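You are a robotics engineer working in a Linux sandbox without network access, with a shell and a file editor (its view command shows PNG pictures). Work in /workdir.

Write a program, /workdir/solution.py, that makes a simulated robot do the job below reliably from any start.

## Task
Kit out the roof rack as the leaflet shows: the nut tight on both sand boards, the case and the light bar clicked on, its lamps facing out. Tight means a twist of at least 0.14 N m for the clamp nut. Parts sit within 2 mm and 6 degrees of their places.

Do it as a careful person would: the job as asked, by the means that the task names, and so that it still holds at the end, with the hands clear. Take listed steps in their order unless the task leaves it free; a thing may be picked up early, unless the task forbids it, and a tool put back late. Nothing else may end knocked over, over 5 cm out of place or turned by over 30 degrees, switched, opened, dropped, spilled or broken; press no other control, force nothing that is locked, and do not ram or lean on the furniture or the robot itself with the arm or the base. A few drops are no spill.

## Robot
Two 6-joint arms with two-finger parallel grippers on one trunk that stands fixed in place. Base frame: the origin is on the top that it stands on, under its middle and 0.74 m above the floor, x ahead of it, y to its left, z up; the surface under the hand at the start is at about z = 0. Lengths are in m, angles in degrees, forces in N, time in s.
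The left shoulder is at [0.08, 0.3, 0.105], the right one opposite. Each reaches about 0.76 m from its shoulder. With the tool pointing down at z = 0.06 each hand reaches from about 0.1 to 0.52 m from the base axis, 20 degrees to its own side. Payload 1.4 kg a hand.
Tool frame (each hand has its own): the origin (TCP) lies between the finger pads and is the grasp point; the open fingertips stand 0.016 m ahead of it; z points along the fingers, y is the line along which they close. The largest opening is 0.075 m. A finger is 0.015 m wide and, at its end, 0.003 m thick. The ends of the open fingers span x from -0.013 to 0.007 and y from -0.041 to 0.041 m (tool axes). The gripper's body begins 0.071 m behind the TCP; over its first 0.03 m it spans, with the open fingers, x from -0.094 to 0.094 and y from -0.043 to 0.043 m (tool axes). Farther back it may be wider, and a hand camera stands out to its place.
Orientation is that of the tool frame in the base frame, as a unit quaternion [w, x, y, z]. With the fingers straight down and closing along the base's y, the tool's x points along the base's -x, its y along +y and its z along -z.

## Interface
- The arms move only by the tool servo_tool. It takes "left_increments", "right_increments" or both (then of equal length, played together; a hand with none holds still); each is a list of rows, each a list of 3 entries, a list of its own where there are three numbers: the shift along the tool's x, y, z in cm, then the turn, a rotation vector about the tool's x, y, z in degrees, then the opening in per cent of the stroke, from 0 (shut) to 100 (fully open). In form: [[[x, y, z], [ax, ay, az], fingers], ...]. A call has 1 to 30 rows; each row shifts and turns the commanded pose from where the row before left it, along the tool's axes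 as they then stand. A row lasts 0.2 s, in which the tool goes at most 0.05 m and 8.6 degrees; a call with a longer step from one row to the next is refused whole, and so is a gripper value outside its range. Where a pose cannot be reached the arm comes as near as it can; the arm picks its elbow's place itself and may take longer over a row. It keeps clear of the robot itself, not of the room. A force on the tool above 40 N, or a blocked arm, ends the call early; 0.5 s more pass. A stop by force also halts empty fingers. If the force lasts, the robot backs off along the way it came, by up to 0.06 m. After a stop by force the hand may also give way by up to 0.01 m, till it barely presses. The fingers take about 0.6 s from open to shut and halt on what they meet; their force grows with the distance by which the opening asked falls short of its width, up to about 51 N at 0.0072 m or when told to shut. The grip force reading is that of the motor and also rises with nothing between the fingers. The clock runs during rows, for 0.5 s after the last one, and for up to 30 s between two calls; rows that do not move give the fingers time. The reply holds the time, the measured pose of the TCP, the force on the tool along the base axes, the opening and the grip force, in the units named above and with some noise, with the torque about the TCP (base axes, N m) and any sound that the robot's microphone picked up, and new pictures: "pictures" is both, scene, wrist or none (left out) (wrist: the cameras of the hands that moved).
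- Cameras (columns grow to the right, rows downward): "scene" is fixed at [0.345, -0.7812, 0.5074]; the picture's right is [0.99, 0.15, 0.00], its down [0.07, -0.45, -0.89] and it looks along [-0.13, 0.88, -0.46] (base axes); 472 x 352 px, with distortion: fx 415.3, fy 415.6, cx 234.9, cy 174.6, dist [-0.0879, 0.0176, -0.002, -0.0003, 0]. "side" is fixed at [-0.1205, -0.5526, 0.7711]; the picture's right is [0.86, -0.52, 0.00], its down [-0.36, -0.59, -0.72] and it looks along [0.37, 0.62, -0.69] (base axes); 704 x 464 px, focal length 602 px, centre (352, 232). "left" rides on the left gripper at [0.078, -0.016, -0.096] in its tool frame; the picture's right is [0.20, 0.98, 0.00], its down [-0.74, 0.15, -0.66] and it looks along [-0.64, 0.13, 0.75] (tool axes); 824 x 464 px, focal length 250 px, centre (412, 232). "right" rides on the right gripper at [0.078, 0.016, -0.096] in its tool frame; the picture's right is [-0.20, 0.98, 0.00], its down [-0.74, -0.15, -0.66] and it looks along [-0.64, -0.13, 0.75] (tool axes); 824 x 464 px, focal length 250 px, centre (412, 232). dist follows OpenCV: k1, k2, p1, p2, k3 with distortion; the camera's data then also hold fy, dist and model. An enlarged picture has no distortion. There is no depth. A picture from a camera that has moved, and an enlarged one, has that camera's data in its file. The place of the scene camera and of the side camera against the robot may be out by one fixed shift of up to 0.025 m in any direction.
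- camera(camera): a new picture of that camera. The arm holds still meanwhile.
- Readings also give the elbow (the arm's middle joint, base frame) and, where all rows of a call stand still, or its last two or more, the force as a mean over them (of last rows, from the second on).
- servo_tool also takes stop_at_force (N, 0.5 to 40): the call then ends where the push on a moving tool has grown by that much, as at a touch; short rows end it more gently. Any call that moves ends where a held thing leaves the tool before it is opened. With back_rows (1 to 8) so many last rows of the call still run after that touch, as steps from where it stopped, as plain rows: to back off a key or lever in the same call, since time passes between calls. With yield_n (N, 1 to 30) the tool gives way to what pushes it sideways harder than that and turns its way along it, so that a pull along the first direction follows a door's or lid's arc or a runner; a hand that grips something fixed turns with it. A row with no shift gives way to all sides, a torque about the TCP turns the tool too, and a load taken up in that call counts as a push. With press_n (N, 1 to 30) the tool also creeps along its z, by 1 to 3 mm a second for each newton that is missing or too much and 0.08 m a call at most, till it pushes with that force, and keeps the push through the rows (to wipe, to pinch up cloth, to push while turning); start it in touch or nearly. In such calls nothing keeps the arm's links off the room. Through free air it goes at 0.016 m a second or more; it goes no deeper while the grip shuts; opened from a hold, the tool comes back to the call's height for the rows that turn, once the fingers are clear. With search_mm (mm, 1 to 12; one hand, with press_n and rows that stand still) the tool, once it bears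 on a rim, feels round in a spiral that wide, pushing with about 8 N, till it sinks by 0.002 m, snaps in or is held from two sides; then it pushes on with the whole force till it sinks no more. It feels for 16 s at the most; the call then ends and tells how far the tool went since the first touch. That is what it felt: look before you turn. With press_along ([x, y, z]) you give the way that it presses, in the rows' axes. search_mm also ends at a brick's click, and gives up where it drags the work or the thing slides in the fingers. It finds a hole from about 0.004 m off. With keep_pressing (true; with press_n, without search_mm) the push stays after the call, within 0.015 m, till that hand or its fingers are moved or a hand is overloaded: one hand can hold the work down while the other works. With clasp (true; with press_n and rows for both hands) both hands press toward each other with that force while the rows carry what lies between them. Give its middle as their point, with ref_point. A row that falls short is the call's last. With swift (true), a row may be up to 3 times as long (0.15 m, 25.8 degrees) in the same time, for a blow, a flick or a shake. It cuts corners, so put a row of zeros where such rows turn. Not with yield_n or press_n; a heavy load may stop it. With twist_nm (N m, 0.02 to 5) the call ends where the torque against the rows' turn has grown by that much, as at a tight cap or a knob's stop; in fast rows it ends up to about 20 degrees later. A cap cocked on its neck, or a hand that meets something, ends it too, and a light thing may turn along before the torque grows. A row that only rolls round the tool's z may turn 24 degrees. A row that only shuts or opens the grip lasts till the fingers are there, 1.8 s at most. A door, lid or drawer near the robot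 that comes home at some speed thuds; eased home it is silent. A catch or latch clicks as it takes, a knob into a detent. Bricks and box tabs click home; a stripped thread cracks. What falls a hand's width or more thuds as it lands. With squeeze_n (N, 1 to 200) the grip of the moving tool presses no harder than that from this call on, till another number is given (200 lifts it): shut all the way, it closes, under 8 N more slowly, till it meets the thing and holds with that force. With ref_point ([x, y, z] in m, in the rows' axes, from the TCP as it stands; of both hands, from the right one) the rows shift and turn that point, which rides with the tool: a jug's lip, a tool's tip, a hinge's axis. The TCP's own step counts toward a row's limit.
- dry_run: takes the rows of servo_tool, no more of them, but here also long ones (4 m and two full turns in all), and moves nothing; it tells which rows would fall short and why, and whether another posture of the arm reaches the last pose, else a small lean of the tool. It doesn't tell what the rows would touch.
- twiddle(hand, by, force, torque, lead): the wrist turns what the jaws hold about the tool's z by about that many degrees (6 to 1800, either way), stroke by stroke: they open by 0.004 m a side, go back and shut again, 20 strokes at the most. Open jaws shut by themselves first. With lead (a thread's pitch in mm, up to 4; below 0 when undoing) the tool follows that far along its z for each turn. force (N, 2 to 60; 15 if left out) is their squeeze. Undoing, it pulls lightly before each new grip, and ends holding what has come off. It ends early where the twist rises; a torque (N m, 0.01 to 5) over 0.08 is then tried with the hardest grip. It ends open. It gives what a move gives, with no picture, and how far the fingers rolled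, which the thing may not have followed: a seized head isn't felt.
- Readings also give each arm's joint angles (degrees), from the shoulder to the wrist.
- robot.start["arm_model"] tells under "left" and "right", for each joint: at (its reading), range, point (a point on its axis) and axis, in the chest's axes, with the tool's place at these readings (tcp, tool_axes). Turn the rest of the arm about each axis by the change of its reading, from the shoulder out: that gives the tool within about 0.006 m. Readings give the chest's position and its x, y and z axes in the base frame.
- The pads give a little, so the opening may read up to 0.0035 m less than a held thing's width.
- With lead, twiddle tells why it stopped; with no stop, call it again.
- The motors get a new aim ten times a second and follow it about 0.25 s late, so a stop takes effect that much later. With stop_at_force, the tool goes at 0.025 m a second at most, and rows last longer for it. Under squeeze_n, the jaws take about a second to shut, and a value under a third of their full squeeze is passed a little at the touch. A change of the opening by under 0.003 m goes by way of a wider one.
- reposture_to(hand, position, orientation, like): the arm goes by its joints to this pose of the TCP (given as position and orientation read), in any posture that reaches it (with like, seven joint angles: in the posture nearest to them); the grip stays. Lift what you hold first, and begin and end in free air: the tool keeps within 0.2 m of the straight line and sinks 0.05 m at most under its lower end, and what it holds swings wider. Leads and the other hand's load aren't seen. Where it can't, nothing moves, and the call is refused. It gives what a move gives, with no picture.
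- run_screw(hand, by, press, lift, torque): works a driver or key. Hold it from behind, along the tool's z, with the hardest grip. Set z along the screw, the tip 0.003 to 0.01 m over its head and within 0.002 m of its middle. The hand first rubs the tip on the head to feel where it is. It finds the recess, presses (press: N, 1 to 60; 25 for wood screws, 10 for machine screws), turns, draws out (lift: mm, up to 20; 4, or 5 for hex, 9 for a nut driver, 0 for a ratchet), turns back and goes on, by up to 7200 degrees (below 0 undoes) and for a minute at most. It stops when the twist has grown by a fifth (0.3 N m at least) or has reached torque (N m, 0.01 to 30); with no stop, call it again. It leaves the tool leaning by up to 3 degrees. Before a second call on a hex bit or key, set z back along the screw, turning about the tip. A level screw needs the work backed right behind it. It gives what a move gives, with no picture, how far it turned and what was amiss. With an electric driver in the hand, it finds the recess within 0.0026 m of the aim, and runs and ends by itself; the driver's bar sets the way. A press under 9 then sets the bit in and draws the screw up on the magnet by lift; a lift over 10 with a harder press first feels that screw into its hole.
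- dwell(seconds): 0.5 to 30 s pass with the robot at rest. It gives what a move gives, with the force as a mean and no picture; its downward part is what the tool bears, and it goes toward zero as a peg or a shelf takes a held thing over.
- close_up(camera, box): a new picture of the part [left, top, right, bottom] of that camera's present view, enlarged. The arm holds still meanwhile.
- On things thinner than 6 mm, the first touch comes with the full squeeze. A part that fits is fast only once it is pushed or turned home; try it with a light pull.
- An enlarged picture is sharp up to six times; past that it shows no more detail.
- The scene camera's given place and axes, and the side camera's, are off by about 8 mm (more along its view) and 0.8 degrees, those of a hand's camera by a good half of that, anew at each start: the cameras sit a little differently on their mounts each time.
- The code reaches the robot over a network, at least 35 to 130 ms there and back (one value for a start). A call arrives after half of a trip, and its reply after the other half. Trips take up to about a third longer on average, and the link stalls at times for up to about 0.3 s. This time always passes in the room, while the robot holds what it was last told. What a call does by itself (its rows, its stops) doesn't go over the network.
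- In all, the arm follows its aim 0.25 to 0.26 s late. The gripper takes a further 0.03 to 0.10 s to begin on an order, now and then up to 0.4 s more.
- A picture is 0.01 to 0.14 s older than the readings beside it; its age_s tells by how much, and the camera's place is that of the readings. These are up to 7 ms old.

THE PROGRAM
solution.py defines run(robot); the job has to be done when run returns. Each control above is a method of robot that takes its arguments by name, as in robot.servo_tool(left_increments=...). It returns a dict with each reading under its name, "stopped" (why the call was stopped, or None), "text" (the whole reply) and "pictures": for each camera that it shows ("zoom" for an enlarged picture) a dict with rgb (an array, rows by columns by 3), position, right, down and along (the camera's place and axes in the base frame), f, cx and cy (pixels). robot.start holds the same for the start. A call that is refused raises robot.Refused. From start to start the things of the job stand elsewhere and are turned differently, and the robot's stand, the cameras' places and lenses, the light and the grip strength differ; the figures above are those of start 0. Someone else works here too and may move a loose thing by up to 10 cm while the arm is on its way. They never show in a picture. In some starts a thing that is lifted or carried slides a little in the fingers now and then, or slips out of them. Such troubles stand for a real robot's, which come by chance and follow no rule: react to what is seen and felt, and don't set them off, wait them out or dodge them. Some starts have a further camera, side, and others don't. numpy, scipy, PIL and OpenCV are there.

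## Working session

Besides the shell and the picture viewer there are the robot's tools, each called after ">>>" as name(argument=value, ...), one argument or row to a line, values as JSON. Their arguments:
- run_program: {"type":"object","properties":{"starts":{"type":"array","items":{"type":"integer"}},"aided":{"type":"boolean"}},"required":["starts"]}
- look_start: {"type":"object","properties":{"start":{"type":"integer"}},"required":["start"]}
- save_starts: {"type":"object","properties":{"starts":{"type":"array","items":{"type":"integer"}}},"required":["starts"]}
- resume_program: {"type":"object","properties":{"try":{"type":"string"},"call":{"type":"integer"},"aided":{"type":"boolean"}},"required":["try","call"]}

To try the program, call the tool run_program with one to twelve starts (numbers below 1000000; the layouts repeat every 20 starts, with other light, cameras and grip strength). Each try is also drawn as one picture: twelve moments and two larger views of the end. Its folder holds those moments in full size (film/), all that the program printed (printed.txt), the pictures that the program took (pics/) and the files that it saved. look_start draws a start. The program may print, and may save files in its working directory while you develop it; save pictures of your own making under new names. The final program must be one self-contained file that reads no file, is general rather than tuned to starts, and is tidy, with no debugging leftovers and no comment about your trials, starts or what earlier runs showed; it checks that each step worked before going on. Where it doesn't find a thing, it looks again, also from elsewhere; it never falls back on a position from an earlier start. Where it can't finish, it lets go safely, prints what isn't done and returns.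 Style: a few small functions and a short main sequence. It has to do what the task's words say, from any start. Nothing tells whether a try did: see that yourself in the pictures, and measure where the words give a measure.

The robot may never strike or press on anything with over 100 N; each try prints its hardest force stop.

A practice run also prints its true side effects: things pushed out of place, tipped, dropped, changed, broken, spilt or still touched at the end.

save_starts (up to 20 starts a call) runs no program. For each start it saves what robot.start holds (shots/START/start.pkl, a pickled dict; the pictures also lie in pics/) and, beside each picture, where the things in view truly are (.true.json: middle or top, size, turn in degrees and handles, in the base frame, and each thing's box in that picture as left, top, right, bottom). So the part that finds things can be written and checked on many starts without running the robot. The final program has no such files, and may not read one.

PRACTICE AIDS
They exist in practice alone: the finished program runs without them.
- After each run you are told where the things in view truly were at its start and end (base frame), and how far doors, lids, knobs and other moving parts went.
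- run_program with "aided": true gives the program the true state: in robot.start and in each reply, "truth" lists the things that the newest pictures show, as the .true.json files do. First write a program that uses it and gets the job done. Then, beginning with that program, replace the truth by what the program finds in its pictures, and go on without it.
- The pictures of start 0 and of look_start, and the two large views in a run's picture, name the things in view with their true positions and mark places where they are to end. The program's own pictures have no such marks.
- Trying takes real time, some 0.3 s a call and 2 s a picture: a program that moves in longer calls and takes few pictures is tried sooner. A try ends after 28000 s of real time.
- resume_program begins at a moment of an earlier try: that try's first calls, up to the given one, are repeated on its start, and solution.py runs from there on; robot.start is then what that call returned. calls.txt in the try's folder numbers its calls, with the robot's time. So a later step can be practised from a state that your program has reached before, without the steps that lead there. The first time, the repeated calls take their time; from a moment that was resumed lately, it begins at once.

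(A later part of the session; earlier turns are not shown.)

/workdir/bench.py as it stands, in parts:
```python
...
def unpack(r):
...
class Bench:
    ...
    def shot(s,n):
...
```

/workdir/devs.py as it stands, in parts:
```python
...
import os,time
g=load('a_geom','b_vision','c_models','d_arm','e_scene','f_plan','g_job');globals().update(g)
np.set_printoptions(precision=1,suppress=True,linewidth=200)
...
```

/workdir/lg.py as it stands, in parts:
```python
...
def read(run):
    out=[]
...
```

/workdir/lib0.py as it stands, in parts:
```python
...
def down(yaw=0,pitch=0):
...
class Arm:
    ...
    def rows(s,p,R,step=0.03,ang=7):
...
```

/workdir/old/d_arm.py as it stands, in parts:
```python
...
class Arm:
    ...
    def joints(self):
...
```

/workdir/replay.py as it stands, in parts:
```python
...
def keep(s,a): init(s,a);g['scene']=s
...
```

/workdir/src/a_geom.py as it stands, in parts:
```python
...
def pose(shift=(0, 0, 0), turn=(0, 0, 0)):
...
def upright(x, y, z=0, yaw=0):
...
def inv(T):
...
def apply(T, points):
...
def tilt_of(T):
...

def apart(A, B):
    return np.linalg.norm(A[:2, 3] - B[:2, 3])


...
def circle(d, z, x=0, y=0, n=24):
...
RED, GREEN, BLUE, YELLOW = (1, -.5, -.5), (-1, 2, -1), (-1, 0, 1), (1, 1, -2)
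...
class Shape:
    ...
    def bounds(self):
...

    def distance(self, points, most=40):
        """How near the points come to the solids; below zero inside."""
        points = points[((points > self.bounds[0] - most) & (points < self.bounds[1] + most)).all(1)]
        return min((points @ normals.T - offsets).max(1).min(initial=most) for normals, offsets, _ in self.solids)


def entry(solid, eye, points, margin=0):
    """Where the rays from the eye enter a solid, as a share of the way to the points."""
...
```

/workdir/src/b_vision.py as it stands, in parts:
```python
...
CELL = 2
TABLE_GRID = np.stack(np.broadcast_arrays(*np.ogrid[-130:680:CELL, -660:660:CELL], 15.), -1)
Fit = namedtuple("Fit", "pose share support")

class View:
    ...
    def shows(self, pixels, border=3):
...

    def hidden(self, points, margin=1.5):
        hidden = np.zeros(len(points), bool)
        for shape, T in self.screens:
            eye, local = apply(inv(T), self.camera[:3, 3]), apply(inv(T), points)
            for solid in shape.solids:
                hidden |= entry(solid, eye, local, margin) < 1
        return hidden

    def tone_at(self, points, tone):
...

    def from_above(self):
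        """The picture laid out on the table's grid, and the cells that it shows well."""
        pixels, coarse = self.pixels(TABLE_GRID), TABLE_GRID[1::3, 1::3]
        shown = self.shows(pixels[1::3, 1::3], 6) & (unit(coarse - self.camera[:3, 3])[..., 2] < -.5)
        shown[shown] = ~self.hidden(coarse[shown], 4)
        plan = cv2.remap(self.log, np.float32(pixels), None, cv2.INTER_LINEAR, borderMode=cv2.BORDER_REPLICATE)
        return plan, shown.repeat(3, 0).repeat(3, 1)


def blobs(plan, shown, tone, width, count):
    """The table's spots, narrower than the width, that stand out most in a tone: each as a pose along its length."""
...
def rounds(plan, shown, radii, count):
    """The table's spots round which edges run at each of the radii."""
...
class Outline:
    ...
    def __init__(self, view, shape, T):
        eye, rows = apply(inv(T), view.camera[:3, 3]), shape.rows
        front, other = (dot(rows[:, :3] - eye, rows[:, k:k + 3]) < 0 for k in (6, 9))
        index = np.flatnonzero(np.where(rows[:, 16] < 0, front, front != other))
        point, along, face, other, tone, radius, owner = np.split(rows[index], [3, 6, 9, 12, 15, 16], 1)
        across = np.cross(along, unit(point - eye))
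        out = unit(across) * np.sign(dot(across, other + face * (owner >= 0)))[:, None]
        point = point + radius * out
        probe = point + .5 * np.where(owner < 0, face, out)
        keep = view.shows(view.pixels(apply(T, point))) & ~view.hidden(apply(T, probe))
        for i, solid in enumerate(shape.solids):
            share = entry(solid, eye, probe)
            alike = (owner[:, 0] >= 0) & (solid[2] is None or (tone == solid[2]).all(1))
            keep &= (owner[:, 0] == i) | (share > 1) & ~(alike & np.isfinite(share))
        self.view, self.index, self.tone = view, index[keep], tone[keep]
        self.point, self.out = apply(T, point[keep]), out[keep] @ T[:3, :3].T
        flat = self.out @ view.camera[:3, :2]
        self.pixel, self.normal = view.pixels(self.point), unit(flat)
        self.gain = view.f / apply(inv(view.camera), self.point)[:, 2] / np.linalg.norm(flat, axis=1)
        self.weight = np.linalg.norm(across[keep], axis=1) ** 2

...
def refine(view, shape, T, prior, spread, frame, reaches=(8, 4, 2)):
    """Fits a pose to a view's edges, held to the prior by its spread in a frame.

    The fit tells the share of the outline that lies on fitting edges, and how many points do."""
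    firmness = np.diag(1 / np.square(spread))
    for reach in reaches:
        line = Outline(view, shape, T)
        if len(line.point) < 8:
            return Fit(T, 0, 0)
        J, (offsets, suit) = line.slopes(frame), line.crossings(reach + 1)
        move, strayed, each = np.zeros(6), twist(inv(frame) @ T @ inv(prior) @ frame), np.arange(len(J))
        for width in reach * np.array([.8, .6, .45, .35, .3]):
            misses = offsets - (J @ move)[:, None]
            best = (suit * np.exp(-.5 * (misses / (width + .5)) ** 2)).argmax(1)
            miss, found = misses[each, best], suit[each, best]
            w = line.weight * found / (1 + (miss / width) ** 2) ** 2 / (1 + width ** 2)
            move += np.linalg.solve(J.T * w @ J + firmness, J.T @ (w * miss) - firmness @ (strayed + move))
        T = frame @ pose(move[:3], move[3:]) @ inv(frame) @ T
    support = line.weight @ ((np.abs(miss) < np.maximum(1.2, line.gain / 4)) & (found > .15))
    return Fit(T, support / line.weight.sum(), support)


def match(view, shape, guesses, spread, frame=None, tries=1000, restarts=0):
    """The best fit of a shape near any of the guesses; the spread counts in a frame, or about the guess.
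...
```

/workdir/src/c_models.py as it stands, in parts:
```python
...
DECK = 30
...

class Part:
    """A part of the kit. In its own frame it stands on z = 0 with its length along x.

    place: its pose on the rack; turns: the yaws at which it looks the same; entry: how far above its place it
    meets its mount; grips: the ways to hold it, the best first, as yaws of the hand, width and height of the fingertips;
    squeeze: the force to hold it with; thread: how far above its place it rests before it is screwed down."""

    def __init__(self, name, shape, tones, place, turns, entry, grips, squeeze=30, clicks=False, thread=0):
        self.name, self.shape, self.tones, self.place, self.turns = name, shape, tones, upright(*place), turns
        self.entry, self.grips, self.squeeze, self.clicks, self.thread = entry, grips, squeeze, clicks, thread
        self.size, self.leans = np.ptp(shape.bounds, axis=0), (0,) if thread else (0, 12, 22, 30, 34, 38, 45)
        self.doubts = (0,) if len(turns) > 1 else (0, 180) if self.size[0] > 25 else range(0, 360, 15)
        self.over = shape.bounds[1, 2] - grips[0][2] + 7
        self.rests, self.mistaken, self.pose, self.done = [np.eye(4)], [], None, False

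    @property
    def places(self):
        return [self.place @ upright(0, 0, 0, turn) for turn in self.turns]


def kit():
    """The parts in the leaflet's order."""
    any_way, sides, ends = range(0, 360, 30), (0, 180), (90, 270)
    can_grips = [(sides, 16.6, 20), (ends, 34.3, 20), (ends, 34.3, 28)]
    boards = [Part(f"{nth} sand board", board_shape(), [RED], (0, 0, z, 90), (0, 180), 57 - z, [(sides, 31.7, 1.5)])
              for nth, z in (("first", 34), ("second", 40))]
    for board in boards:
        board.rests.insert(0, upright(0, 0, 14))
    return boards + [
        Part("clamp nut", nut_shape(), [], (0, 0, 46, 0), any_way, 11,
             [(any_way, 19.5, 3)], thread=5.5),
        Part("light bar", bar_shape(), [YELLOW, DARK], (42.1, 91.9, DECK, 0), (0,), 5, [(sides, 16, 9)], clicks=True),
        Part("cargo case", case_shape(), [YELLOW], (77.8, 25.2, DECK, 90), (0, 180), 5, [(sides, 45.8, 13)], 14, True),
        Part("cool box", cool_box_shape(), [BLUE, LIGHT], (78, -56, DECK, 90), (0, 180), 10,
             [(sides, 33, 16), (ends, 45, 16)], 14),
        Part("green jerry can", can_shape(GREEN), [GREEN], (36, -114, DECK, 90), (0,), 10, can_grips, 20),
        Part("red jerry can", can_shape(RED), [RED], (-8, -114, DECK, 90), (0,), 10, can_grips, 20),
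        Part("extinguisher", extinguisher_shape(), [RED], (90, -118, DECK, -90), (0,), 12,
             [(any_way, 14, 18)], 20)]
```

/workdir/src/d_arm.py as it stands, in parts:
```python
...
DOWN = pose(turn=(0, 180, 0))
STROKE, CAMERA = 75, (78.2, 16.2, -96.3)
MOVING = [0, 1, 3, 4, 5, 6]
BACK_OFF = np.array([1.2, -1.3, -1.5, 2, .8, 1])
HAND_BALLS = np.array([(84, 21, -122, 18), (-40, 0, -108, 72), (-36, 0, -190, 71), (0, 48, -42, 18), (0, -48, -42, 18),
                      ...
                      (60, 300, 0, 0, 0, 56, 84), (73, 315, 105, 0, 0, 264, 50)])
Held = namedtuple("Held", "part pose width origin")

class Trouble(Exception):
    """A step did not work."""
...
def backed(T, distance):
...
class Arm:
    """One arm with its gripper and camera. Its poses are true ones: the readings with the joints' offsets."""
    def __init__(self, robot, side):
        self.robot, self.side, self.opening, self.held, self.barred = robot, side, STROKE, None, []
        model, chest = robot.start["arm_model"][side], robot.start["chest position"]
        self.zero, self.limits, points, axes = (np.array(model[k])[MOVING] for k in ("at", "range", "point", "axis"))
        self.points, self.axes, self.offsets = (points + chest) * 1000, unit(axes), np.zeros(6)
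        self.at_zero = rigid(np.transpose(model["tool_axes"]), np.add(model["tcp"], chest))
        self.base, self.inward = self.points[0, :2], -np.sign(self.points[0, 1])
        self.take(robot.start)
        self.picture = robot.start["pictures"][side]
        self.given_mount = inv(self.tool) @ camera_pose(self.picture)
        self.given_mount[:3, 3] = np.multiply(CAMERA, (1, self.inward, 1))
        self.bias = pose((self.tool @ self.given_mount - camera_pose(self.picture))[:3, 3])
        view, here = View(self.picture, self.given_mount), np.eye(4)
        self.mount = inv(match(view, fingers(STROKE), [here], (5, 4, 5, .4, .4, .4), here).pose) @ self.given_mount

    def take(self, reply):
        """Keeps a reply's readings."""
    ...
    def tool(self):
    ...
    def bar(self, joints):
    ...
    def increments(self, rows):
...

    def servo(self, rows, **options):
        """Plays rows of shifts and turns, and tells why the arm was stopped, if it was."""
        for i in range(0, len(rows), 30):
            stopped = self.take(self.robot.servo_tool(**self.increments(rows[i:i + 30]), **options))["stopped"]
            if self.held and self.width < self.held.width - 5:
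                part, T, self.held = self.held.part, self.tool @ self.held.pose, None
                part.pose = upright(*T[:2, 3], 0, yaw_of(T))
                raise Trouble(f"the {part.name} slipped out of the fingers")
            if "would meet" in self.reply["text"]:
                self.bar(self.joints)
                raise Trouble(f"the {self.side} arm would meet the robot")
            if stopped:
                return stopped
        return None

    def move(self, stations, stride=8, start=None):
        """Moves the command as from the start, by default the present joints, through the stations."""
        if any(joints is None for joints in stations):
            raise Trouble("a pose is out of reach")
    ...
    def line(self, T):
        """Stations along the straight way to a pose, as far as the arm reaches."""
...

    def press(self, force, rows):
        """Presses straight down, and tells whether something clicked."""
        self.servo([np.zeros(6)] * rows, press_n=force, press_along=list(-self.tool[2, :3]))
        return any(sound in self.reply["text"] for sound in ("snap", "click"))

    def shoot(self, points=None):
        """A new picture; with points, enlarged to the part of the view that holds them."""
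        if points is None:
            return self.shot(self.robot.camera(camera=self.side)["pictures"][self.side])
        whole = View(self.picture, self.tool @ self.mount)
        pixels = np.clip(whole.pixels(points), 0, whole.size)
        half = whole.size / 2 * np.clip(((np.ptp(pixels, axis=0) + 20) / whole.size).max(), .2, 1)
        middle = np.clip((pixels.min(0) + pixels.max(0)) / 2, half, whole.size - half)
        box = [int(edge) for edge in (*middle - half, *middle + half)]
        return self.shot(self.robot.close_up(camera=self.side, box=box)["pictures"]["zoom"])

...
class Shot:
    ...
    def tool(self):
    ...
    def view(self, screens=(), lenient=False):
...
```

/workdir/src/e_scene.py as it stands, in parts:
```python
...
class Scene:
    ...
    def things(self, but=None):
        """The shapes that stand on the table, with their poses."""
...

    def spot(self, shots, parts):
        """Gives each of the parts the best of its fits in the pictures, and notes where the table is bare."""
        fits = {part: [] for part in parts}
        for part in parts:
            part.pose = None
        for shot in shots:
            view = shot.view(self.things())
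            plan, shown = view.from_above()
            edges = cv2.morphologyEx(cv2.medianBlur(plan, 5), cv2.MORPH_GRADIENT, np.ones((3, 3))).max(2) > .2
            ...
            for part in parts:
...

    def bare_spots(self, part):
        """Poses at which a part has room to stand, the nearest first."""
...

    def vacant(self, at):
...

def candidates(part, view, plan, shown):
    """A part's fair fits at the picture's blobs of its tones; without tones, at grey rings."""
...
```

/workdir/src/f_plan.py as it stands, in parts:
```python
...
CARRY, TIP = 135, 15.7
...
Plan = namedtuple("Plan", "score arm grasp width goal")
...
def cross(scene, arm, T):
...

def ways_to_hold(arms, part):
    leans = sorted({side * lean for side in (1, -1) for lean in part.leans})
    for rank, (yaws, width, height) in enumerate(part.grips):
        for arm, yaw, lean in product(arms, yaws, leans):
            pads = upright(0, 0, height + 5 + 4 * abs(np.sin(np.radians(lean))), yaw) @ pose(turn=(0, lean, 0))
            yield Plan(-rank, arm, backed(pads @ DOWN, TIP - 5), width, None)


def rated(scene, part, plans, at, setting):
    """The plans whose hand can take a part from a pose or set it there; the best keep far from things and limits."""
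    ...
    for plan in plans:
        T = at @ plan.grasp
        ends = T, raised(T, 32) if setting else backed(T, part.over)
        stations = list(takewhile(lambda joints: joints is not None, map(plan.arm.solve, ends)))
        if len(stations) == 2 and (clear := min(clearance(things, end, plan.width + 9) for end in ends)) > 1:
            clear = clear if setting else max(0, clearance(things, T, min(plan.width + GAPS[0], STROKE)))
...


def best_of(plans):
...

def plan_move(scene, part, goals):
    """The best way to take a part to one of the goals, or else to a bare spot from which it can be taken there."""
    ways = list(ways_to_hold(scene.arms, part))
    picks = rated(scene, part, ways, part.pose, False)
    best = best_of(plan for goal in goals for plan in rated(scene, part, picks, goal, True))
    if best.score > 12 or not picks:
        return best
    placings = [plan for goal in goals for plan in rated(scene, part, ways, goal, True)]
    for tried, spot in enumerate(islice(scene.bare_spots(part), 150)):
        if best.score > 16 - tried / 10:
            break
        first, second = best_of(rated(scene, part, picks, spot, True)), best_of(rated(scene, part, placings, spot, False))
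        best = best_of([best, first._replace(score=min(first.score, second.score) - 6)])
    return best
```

View /workdir/pics/a.png

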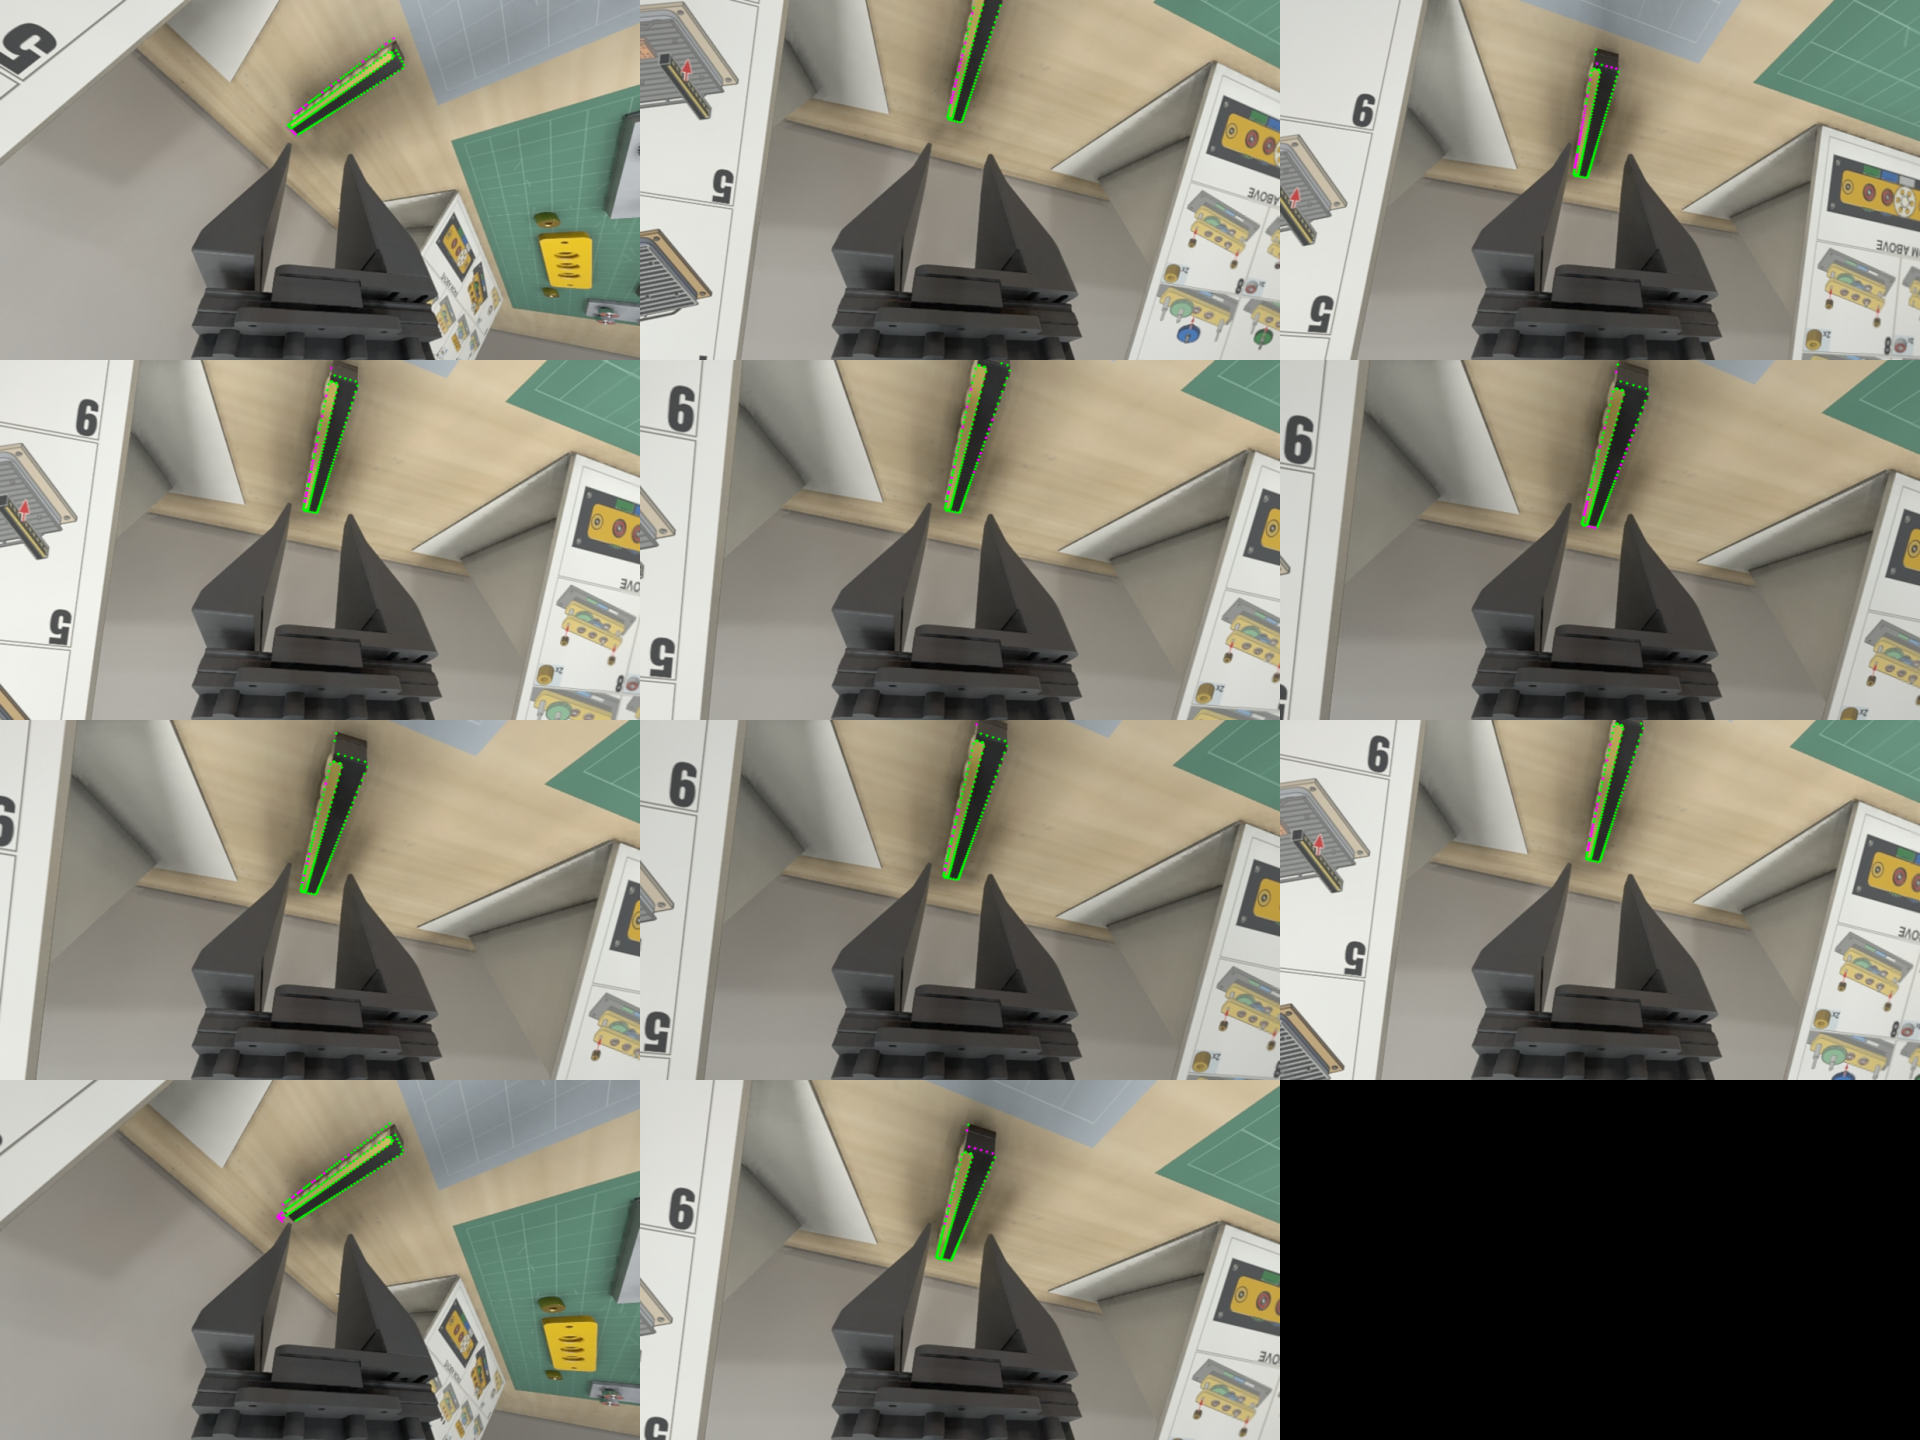

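```bash
cd /workdir; cat > t40.py <<'E'
from bench import *
import sys
for run in sys.argv[1:]:
    L=lg.read(run)
    class R: start=unpack(L[0][2])
    arms={h:Arm(R,h) for h in ('left','right')};out=[]
    if run.startswith('024'): print(arms['left'].limits)
    last=None
    for n,e in enumerate(L):
        if not e: continue
        if e[0]=='servo_tool':
            h='left' if 'left_increments' in e[1] else 'right';last=(h,e);fresh=True
        if e[0] in('camera','close_up') and e[1]['camera'] in arms and last and last[0]==e[1]['camera']:
            a=arms[last[0]];a.take(last[1][2]);q=a.joints.copy();T=a.tool
            p=list(e[2]['pictures'].values())[0];s=a.shot(p);d=(s.tool-T)[:3,3];out.append(np.linalg.norm(d))
            if run.startswith('024') or out[-1]>3: print(run,n,q,s.joints-q,d,p['age_s'],len(last[1][1][last[0]+'_increments']))
    print(run,np.percentile(out,[50,75,90,97,100]))
E
python3 t40.py 024_start66 023_start66 023_start62
```

```text
[[-148.  173.]
 [ -88.  118.]
 [   2.  175.]
 [ -88.   88.]
 [   2.  178.]
 [-118.  118.]]
024_start66 2 [ 0.5 48.5 40.1 77.9 90.1 42.2] [ 0.   0.2 -0.5  0.2  0.   0.2] [1.1 0.  0.6] 0.051 6
024_start66 4 [ 4.  58.6 17.8 84.6 93.5  9.4] [ 0.  -0.1  0.1  0.1  0.1  0.1] [-0.4 -0.   0.1] 0.038 19
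024_start66 6 [ 4.1 50.8 37.  74.4 93.4  8. ] [ 0.  -0.1  0.9 -0.1  0.1  0.1] [-2.3  0.3 -3.5] 0.037 10
024_start66 8 [ 4.3 49.6 42.3 71.6 93.4  8. ] [ 0.1  0.  -0.3  0.1  0.1  0. ] [ 0.5 -0.3  1.2] 0.029 3
024_start66 10 [ 4.4 48.4 47.6 65.3 93.5  8. ] [ 0.1 -0.   0.  -0.   0.1  0.1] [ 0.  -0.2 -0. ] 0.045 4
024_start66 12 [ 4.4 47.7 51.7 62.6 93.5  8.5] [-0.  -0.   0.1 -0.1  0.1  0.1] [-0.1  0.5 -0.5] 0.047 3
024_start66 14 [ 4.2 47.5 54.1 60.7 93.4  8.5] [ 0.  -0.1  0.3 -0.2  0.1  0.1] [-0.1 -0.   0. ] 0.05 2
024_start66 16 [ 4.1 48.4 48.4 65.5 93.4  8.5] [ 0.1 -0.1  0.2 -0.2  0.1  0.1] [ 0.1 -0.4  0.2] 0.049 3
024_start66 18 [ 4.3 50.6 38.  73.9 93.3  8.2] [ 0.  -0.2  0.3 -0.2  0.1  0.1] [0.  0.2 0.5] 0.021 6
024_start66 20 [ 0.6 50.3 38.  77.7 90.5 42. ] [ 0.   0.2 -0.4  0.3  0.1  0.1] [ 0.1  0.2 -0.2] 0.047 5
024_start66 22 [ 4.1 46.3 54.7 59.6 92.9  9.6] [ 0.  -1.1  1.3 -0.9  0.1 -0. ] [-0.4  0.1  3.3] 0.049 11
024_start66 [0.5 1.3 3.3 3.9 4.2]
023_start66 474 [ 4.  44.9 59.  58.3 92.   8.7] [ 0.1  0.1  0.7 -0.1  0.1  0. ] [-2.6  0.1 -4. ] 0.026 15
023_start66 477 [ 1.1 53.2 38.  78.3 91.  42.6] [ 0.  -1.1  0.7  0.1  0.1  0. ] [-2.3 -0.   5.3] 0.051 15
023_start66 481 [ 0.9 55.5 32.9 81.1 91.4 42.9] [0.1 0.2 0.6 0.1 0.2 0.1] [-2.7 -0.2 -4.4] 0.036 13
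023_start66 482 [ 0.9 55.5 32.9 81.1 91.4 42.9] [0.1 0.1 0.3 0.2 0.2 0.1] [-2.  -0.1 -2.4] 0.035 13
023_start66 487 [ 0.7 54.9 32.3 81.7 91.6 42.5] [ 0.1  0.9  0.7 -0.1  0.2  0.1] [ -1.9  -0.  -10.9] 0.052 14
023_start66 492 [ 0.7 55.6 32.4 82.1 91.5 42.6] [ 0.1 -0.2  1.  -0.5  0.1  0. ] [-1.1 -0.4 -3.1] 0.04 13
023_start66 504 [ 4.4 47.4 54.9 60.8 93.9  8.3] [ 0.1 -0.9  0.9 -0.9  0.1  0.1] [ 1.  -0.4  3.4] 0.036 13
023_start66 507 [ 0.  54.7 35.1 80.1 91.4 57. ] [ 0.  -0.5  0.7  0.4  0.  -0. ] [-3.8 -0.1  0.9] 0.034 17
023_start66 511 [ 0.9 55.  33.  81.2 91.5 42.6] [ 0.   0.4  0.1 -0.2  0.1  0.1] [ 0.8 -0.3 -3.2] 0.032 14
023_start66 512 [ 0.9 55.  33.  81.2 91.5 42.6] [ 0.   1.1 -0.4  0.5  0.1  0.1] [-1.5 -0.  -7.8] 0.048 14
023_start66 517 [ 1.1 54.6 34.5 80.3 91.5 42.6] [0.  0.4 0.3 0.2 0.1 0.1] [-1.8  0.  -4.9] 0.053 14
023_start66 [ 0.5  0.8  2.2  4.5 11.1]
023_start62 [0.5 0.6 0.8 1.1 1.6]
```

```bash
cd /workdir; cp -r src old/src_023; python3 - <<'E'
import re
def sub(f,a,b,n=1):
    p=f'src/{f}.py';s=open(p).read();assert s.count(a)>=1,(f,a);assert n!=1 or s.count(a)==1,(f,a,s.count(a));open(p,'w').write(s.replace(a,b))
# geometry
sub('a_geom','''def apart(A, B):''','''def levelled(T):
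    """The pose with a slight tilt taken out, so that one of its axes is plumb."""
    axis = T[:3, np.abs(T[2, :3]).argmax()]
    turn = np.degrees(np.cross(axis * np.sign(axis[2]), (0, 0, 1)))
    return pose(T[:3, 3], turn) @ pose(-T[:3, 3]) @ T if np.linalg.norm(turn) < 7 else T


def apart(A, B):''')
sub('a_geom','''    def distance(self, points, most=40):''','''    def lying(self, turn):
        """The pose in which the shape lies on z = 0 after a turn, with its middle over the origin."""
        low, high = np.sort(apply(pose(turn=turn), self.bounds), axis=0)
        return pose(-np.r_[(low + high)[:2] / 2, low[2]], turn)

    def distance(self, points, most=40):''')
# vision
sub('b_vision','Fit = namedtuple("Fit", "pose share support")','Fit = namedtuple("Fit", "pose share support seen")')
sub('b_vision','''    def hidden(self, points, margin=1.5):
        hidden = np.zeros(len(points), bool)
        for shape, T in self.screens:
            eye, local = apply(inv(T), self.camera[:3, 3]), apply(inv(T), points)
            for solid in shape.solids:
                hidden |= entry(solid, eye, local, margin) < 1
        return hidden
''','''    def hidden(self, points, margin=1.5, tones=None):
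        """Which points lie behind a screen, or in front of one in their own colour."""
        hidden = np.zeros(len(points), bool)
        for shape, T in self.screens:
            eye, local = apply(inv(T), self.camera[:3, 3]), apply(inv(T), points)
            for solid in shape.solids:
                hidden |= entry(solid, eye, local, margin) < 1
                if tones is not None and solid[2] == RED:
                    hidden |= np.isfinite(entry(solid, eye, local)) & np.equal(tones, RED).all(-1)
        return hidden
''')
sub('b_vision','''    def from_above(self):
        """The picture laid out on the table's grid, and the cells that it shows well."""
        pixels, coarse = self.pixels(TABLE_GRID), TABLE_GRID[1::3, 1::3]''','''    def from_above(self, grid=TABLE_GRID):
        """The picture laid out on a grid, and the cells that it shows well."""
        pixels, coarse = self.pixels(grid), grid[1::3, 1::3]''')
sub('b_vision','~self.hidden(coarse[shown], 4)','~self.hidden(coarse[shown], 4, RED)')
sub('b_vision','''        keep = view.shows(view.pixels(apply(T, point))) & ~view.hidden(apply(T, probe))
        for i, solid''','''        keep = np.ones(len(point), bool)
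        for i, solid''')
sub('b_vision','''        self.view, self.index, self.tone = view, index[keep], tone[keep]
''','''        whole = keep.sum()
        keep &= view.shows(view.pixels(apply(T, point))) & ~view.hidden(apply(T, probe), tones=tone)
        self.view, self.index, self.tone, self.seen = view, index[keep], tone[keep], keep.sum() / max(whole, 1)
''')
sub('b_vision','return Fit(T, 0, 0)','return Fit(T, 0, 0, 0)')
sub('b_vision','return Fit(T, support / line.weight.sum(), support)','return Fit(T, support / line.weight.sum(), support, line.seen)')
sub('b_vision','The fit tells the share of the outline that lies on fitting edges, and how many points do."""','The fit tells the share of the seen outline that lies on fitting edges, how many points do, and how much is seen."""')
# arm
sub('d_arm','''        self.base, self.inward =''','''        self.limits[2, 0] = LEAST_BEND
        self.base, self.inward =''')
sub('d_arm','''STROKE, CAMERA = 75, (78.2, 16.2, -96.3)
''','''STROKE, CAMERA = 75, (78.2, 16.2, -96.3)
LEAST_BEND = 27  # A straighter elbow sets the arm swinging.
''')
sub('d_arm','''        """A new picture; with points, enlarged to the part of the view that holds them."""
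        if points is None:
            return self.shot(self.robot.camera(camera=self.side)["pictures"][self.side])
''','''        """A new picture with the arm at rest; with points, enlarged to the part of the view that holds them."""
        for _ in range(4):
            before, shot = self.tool, self.shot(self.photograph(points))
            if np.linalg.norm((self.tool - before)[:3, 3]) < 1.6:
                break
            self.take(self.robot.dwell(seconds=2))
        return shot

    def photograph(self, points):
        if points is None:
            return self.robot.camera(camera=self.side)["pictures"][self.side]
''')
sub('d_arm','return self.shot(self.robot.close_up(camera=self.side, box=box)["pictures"]["zoom"])','return self.robot.close_up(camera=self.side, box=box)["pictures"]["zoom"]')
E
cat t29.py; cat prof.py
```

```text
from t15 import *
# all layouts: picks only, from the truth
base=setup(28)
for L in map(int,sys.argv[1:]) if sys.argv[1:] else range(20):
    sc=Scene(base.arms);tr=truth(L)
    for a in sc.arms: a.offsets=np.zeros(6)
    for p in sc.parts:
        c=[t for t in tr if t['name']==NAME[p.name.split()[0]]]
        t=c[-1 if p.name[:3] in('sec','red') else 0]
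        p.pose=upright(*np.array(t['centre'][:2])*1000,t['foot_top_z'][0]*1000,t['yaw']+{'light':90,'green':180,'red':180}.get(p.name.split()[0],0))
    for p in sc.parts:
        pl=best_of(rated(sc,p,list(ways_to_hold(sc.arms,p)),p.pose,False))
        if pl.score<9: print(L,p.name,twist(p.pose)[[0,1,5]],round(pl.score,1),pl.arm and (pl.arm.side,twist(pl.grasp@DOWN)))
        p.pose=None
import sys,os,cProfile,pstats
os.makedirs('/tmp/rp',exist_ok=True);os.chdir('/tmp/rp')
g={};exec(compile(open(sys.argv[1]).read(),'sol','exec'),g)
g['_CFG'].update(run=sys.argv[2],snap=0,upto=int(sys.argv[3]))
pr=cProfile.Profile();pr.enable();g['run'](None);pr.disable()
pstats.Stats(pr).sort_stats('cumtime').print_stats(60)
import resource;print('MB',resource.getrusage(0).ru_maxrss/1024)
```

```bash
cd /workdir; cat > ed.py <<'E'
def sub(f,a,b,n=1):
    p=f'/workdir/src/{f}.py';s=open(p).read();assert s.count(a)>=1,(f,a);assert n!=1 or s.count(a)==1,(f,a,s.count(a));open(p,'w').write(s.replace(a,b))
def fn(f,head,new):
    """replaces the function or method that starts with head"""
    p=f'/workdir/src/{f}.py';L=open(p).read().split('\n');i=[k for k,l in enumerate(L) if l.lstrip().startswith(head)];assert len(i)==1,(head,i);i=i[0]
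    ind=len(L[i])-len(L[i].lstrip());j=i+1
    while j<len(L) and (not L[j].strip() or len(L[j])-len(L[j].lstrip())>ind): j+=1
    while not L[j-1].strip(): j-=1
    L[i:j]=new.strip('\n').split('\n');open(p,'w').write('\n'.join(L))
E
python3 - <<'E'
from ed import *
fn('c_models','class Part','''
class Part:
    """A part of the kit. In its own frame it stands on z = 0 with its length along x.

    place: its pose on the rack; turns: the yaws at which it looks the same; entry: how far above its place it
    meets its mount; grips: the ways to hold it, the best first, as yaws of the hand, width and height of the fingertips;
    squeeze: the force to hold it with; thread: how far above its place it rests before it is screwed down."""

    def __init__(self, name, shape, tones, place, turns, entry, grips, squeeze=30, clicks=False, thread=0):
        self.name, self.shape, self.tones, self.place, self.turns = name, shape, tones, upright(*place), turns
        self.entry, self.grips, self.squeeze, self.clicks, self.thread = entry, grips, squeeze, clicks, thread
        self.size, self.over = np.ptp(shape.bounds, axis=0), shape.bounds[1, 2] - grips[0][2] + 7
        self.doubts = (0,) if len(turns) > 1 else (0, 180) if self.size[0] > 25 else range(0, 360, 15)
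        self.stands = [np.eye(4)]
        self.sides = [shape.lying((turn, 0, 0)) for turn in (90, -90) if self.size[2] > .9 * self.size[1]]
        self.pose, self.done, self.fallen, self.mistaken, self.searches = None, False, False, [], 0

    @property
    def places(self):
        return [self.place @ upright(0, 0, 0, turn) for turn in self.turns]

    @property
    def rests(self):
        """The ways in which it may lie: once it may have fallen, also on its sides."""
        return self.stands + self.sides if self.fallen else self.stands

    @property
    def leans(self):
        """The angles at which the hand may lean against its z."""
        steep = (60, 75, 90, 105, 120) if tilt_of(self.pose) > 30 else ()
        return (0,) if self.thread and not self.fallen else (0, 12, 22, 30, 34, 38, 45, *steep)
''')
sub('c_models','board.rests.insert','board.stands.insert')
# arm
sub('d_arm','Held = namedtuple("Held", "part pose width origin")','Held = namedtuple("Held", "part pose width clicked")')
fn('d_arm','def servo','''
    def servo(self, rows, **options):
        """Plays rows of shifts and turns, and tells why the arm was stopped, if it was."""
        for i in range(0, len(rows), 30):
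            reply = self.take(self.robot.servo_tool(**self.increments(rows[i:i + 30]), **options))
            if self.held and any(sound in reply["text"] for sound in ("snap", "click")):
                self.held = self.held._replace(clicked=True)
            if self.held and (self.width < self.held.width - 5 or "left the tool" in reply["text"]):
                part, self.held = self.held.part, None
                part.fallen = True
                raise Trouble(f"the {part.name} slipped out of the fingers")
            if "would meet" in reply["text"]:
                self.bar(self.joints)
                raise Trouble(f"the {self.side} arm would meet the robot")
            if reply["stopped"]:
                return reply["stopped"]
        return None
''')
fn('d_arm','def press','''
    def press(self, force, rows):
        self.servo([np.zeros(6)] * rows, press_n=force, press_along=list(-self.tool[2, :3]))
''')
# scene
fn('e_scene','def spot','''
    def ground(self, points):
        """The height of the deck or the table under the points."""
        return DECK * (np.abs(apply(inv(self.rack), points)[..., :2] - (42, -20)) < (84, 129)).all(-1)

    def spot(self, shots, parts):
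        """Gives each of the parts the best of its fits in the pictures, and notes where the table is bare."""
        fits, grid = {part: [] for part in parts}, TABLE_GRID.copy()
        if any(part.fallen for part in parts):
            grid[..., 2] += self.ground(grid)
        for part in parts:
            part.pose = None
        for shot in shots:
            view = shot.view(self.things())
            plan, shown = view.from_above(grid)
            edges = cv2.morphologyEx(cv2.medianBlur(plan, 5), cv2.MORPH_GRADIENT, np.ones((3, 3))).max(2) > .2
            self.room = np.maximum(self.room, CELL * cv2.distanceTransform(np.uint8(shown & ~edges), cv2.DIST_L2, 3))
            for part in parts:
                fits[part] += [fit for at in hints(part, plan, shown) if (fit := self.fit(part, view, at))]
        for part in parts:
            for fit in sorted(fits[part], key=evidence, reverse=True):
                if self.vacant(fit.pose) and all(apart(fit.pose, T) > 20 for T in part.mistaken):
                    part.pose = fit.pose
                    break

    def fit(self, part, view, at):
        """A part's fit near a hint, if it is a fair one. On the deck it may lean on something."""
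        ground, length = self.ground(at[:3, 3]), part.size[0]
        yaws = range(0, 360 // len(part.turns), 180 if length > 100 else 45) if length > 25 or part.fallen else [0]
        guesses = [at @ upright(0, 0, ground * 1.1, yaw) @ rest for rest in part.rests for yaw in yaws]
        spread, restarts = ((7, 7, 5, 10, 10, 14), 40) if ground else ((7, 7, 2, 1, 1, 14), 0)
        fit = match(view, part.shape, guesses, spread, tries=300, restarts=restarts)
        grey = part.tones or view.tone_at(apply(fit.pose, circle(14, 12)), YELLOW) < .9
        return fit if fit.share > .78 and fit.seen > .45 and grey else None
''')
fn('e_scene','def bare_spots','''
    def bare_spots(self, part, rest, near):
        """Poses at which a part has room to rest, the nearest first."""
        cells = TABLE_GRID[::18, ::18][self.room[::18, ::18] > 25]
        spots = [upright(x, y, 0, yaw) @ rest for x, y, _ in cells for yaw in range(0, 360, 60)
                 if 150 < x < 480 and abs(y) < 560 and all(np.hypot(*arm.base - (x, y)) > 190 for arm in self.arms)]
        for spot in sorted(spots, key=lambda spot: apart(spot, near)):
            skin = apply(spot, part.shape.skin)
            room = self.room[tuple(((skin - TABLE_GRID[0, 0])[:, :2] // CELL).astype(int).T)].min()
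            if room > 12 and all(shape.distance(apply(inv(T), skin)) > 15 for shape, T in self.things(part.shape)):
                yield spot
''')
fn('e_scene','def candidates','''
def hints(part, plan, shown):
    """Where a part may be: at blobs of its tones or, without tones, at rings."""
    length, width, height = part.size
    if not part.tones:
        return rounds(plan, shown, (9.5, 4.3), 6 if part.fallen else 4)
    return [at for tone in part.tones for at, extent in blobs(plan, shown, tone, int(width + height + 12), 3)
            if .4 * length < extent < 1.3 * length + 2 * height]
''')
# planning
fn('f_plan','def ways_to_hold','''
def ways_to_hold(arms, part):
    leans = sorted({side * lean for side in (1, -1) for lean in part.leans})
    for rank, (yaws, width, height) in enumerate(part.grips):
        for arm, yaw, lean in product(arms, yaws, leans):
            pads = upright(0, 0, height + 5 + 4 * abs(np.sin(np.radians(lean))), yaw) @ pose(turn=(0, lean, 0))
            depth = 5 if abs(lean) < 40 else 1.5 + 2.5 * (abs(lean) == 90)
            yield Plan(-rank, arm, backed(pads @ DOWN, TIP - depth), width, None)
''')
sub('f_plan','''        T = at @ plan.grasp
        ends =''','''        T = at @ plan.grasp
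        if tilt_of(T @ DOWN) > 52:
            continue
        ends =''')
fn('f_plan','def plan_move','''
def plan_move(scene, part, goals):
    """The best way to take a part to one of the goals, or else to a bare spot from which it can be taken there."""
    ways, at = list(ways_to_hold(scene.arms, part)), levelled(part.pose)
    picks = rated(scene, part, ways, at, False)
    best = best_of(plan for goal in goals for plan in rated(scene, part, picks, goal, True))
    if best.score > 12 or not picks:
        return best
    stops = [(np.eye(4), [plan for goal in goals for plan in rated(scene, part, ways, goal, True)], 6)]
    if tilt_of(at) > 30:
        stops += [(side, [way for way in ways if tilt_of(way.grasp @ DOWN) < 50], 20) for side in part.sides]
    for rest, onward, cost in stops:
        for tried, spot in enumerate(islice(scene.bare_spots(part, rest, at), 300)):
            if best.score > 22 - cost - tried / 10:
                break
            first = best_of(rated(scene, part, picks, spot, True))
            if first.score - cost > best.score:
                second = best_of(rated(scene, part, onward, spot, False))
                best = best_of([best, first._replace(score=min(first.score, second.score) - cost)])
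    return best
''')
E
cat t15.py
```

```text
from devs import *
import sys
cal=pickle.load(open('cal9.pkl','rb'))
NAME={'first':'sand board','second':'sand board','clamp':'clamp nut','light':'light bar','cargo':'model cargo case','cool':'model cool box','green':'model jerry can','red':'model jerry can','extinguisher':'model extinguisher'}
def setup(s):
    arms,S=survey_shots(s);sc=Scene(arms);sc.rack=cal[s][0];tr=truth(s)
    [setattr(a,"offsets",o) for a,o in zip(arms,cal[s][1])];sc.find_leaflets(S);sc.spot(S,[])
    for p in sc.parts:
        c=[t for t in tr if t['name']==NAME[p.name.split()[0]]]
        if not c: continue
        t=c[-1 if p.name[:3] in('sec','red') else 0]
        p.pose=upright(*np.array(t['centre'][:2])*1000,t['foot_top_z'][0]*1000,t['yaw']+{'light':90,'green':180,'red':180}.get(p.name.split()[0],0))
    return sc
if __name__=='__main__':
  for s in map(int,sys.argv[1:]):
    sc=setup(s);print(s,twist(sc.rack)[[0,1,5]])
    for p in sc.parts:
        if p.pose is None: continue
        t=time.time();goals=[sc.rack@p.place@upright(0,0,0,y) for y in p.turns];pl=plan_move(sc,p,goals);o=''
        if pl.arm and pl.goal[2,3]<1: o='stop'+str(twist(pl.goal)[[0,1,5]])
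        if not(o or pl.score<19): p.pose,p.done=goals[0],True;continue
        print(f'   {p.name[:9]:9} {twist(p.pose)[[0,1,5]]}',o,f'{pl.score:.1f}',pl.arm and pl.arm.side,pl.arm and round(tilt_of(pl.grasp@DOWN)),round(time.time()-t,1))
        p.pose,p.done=goals[0],True
```

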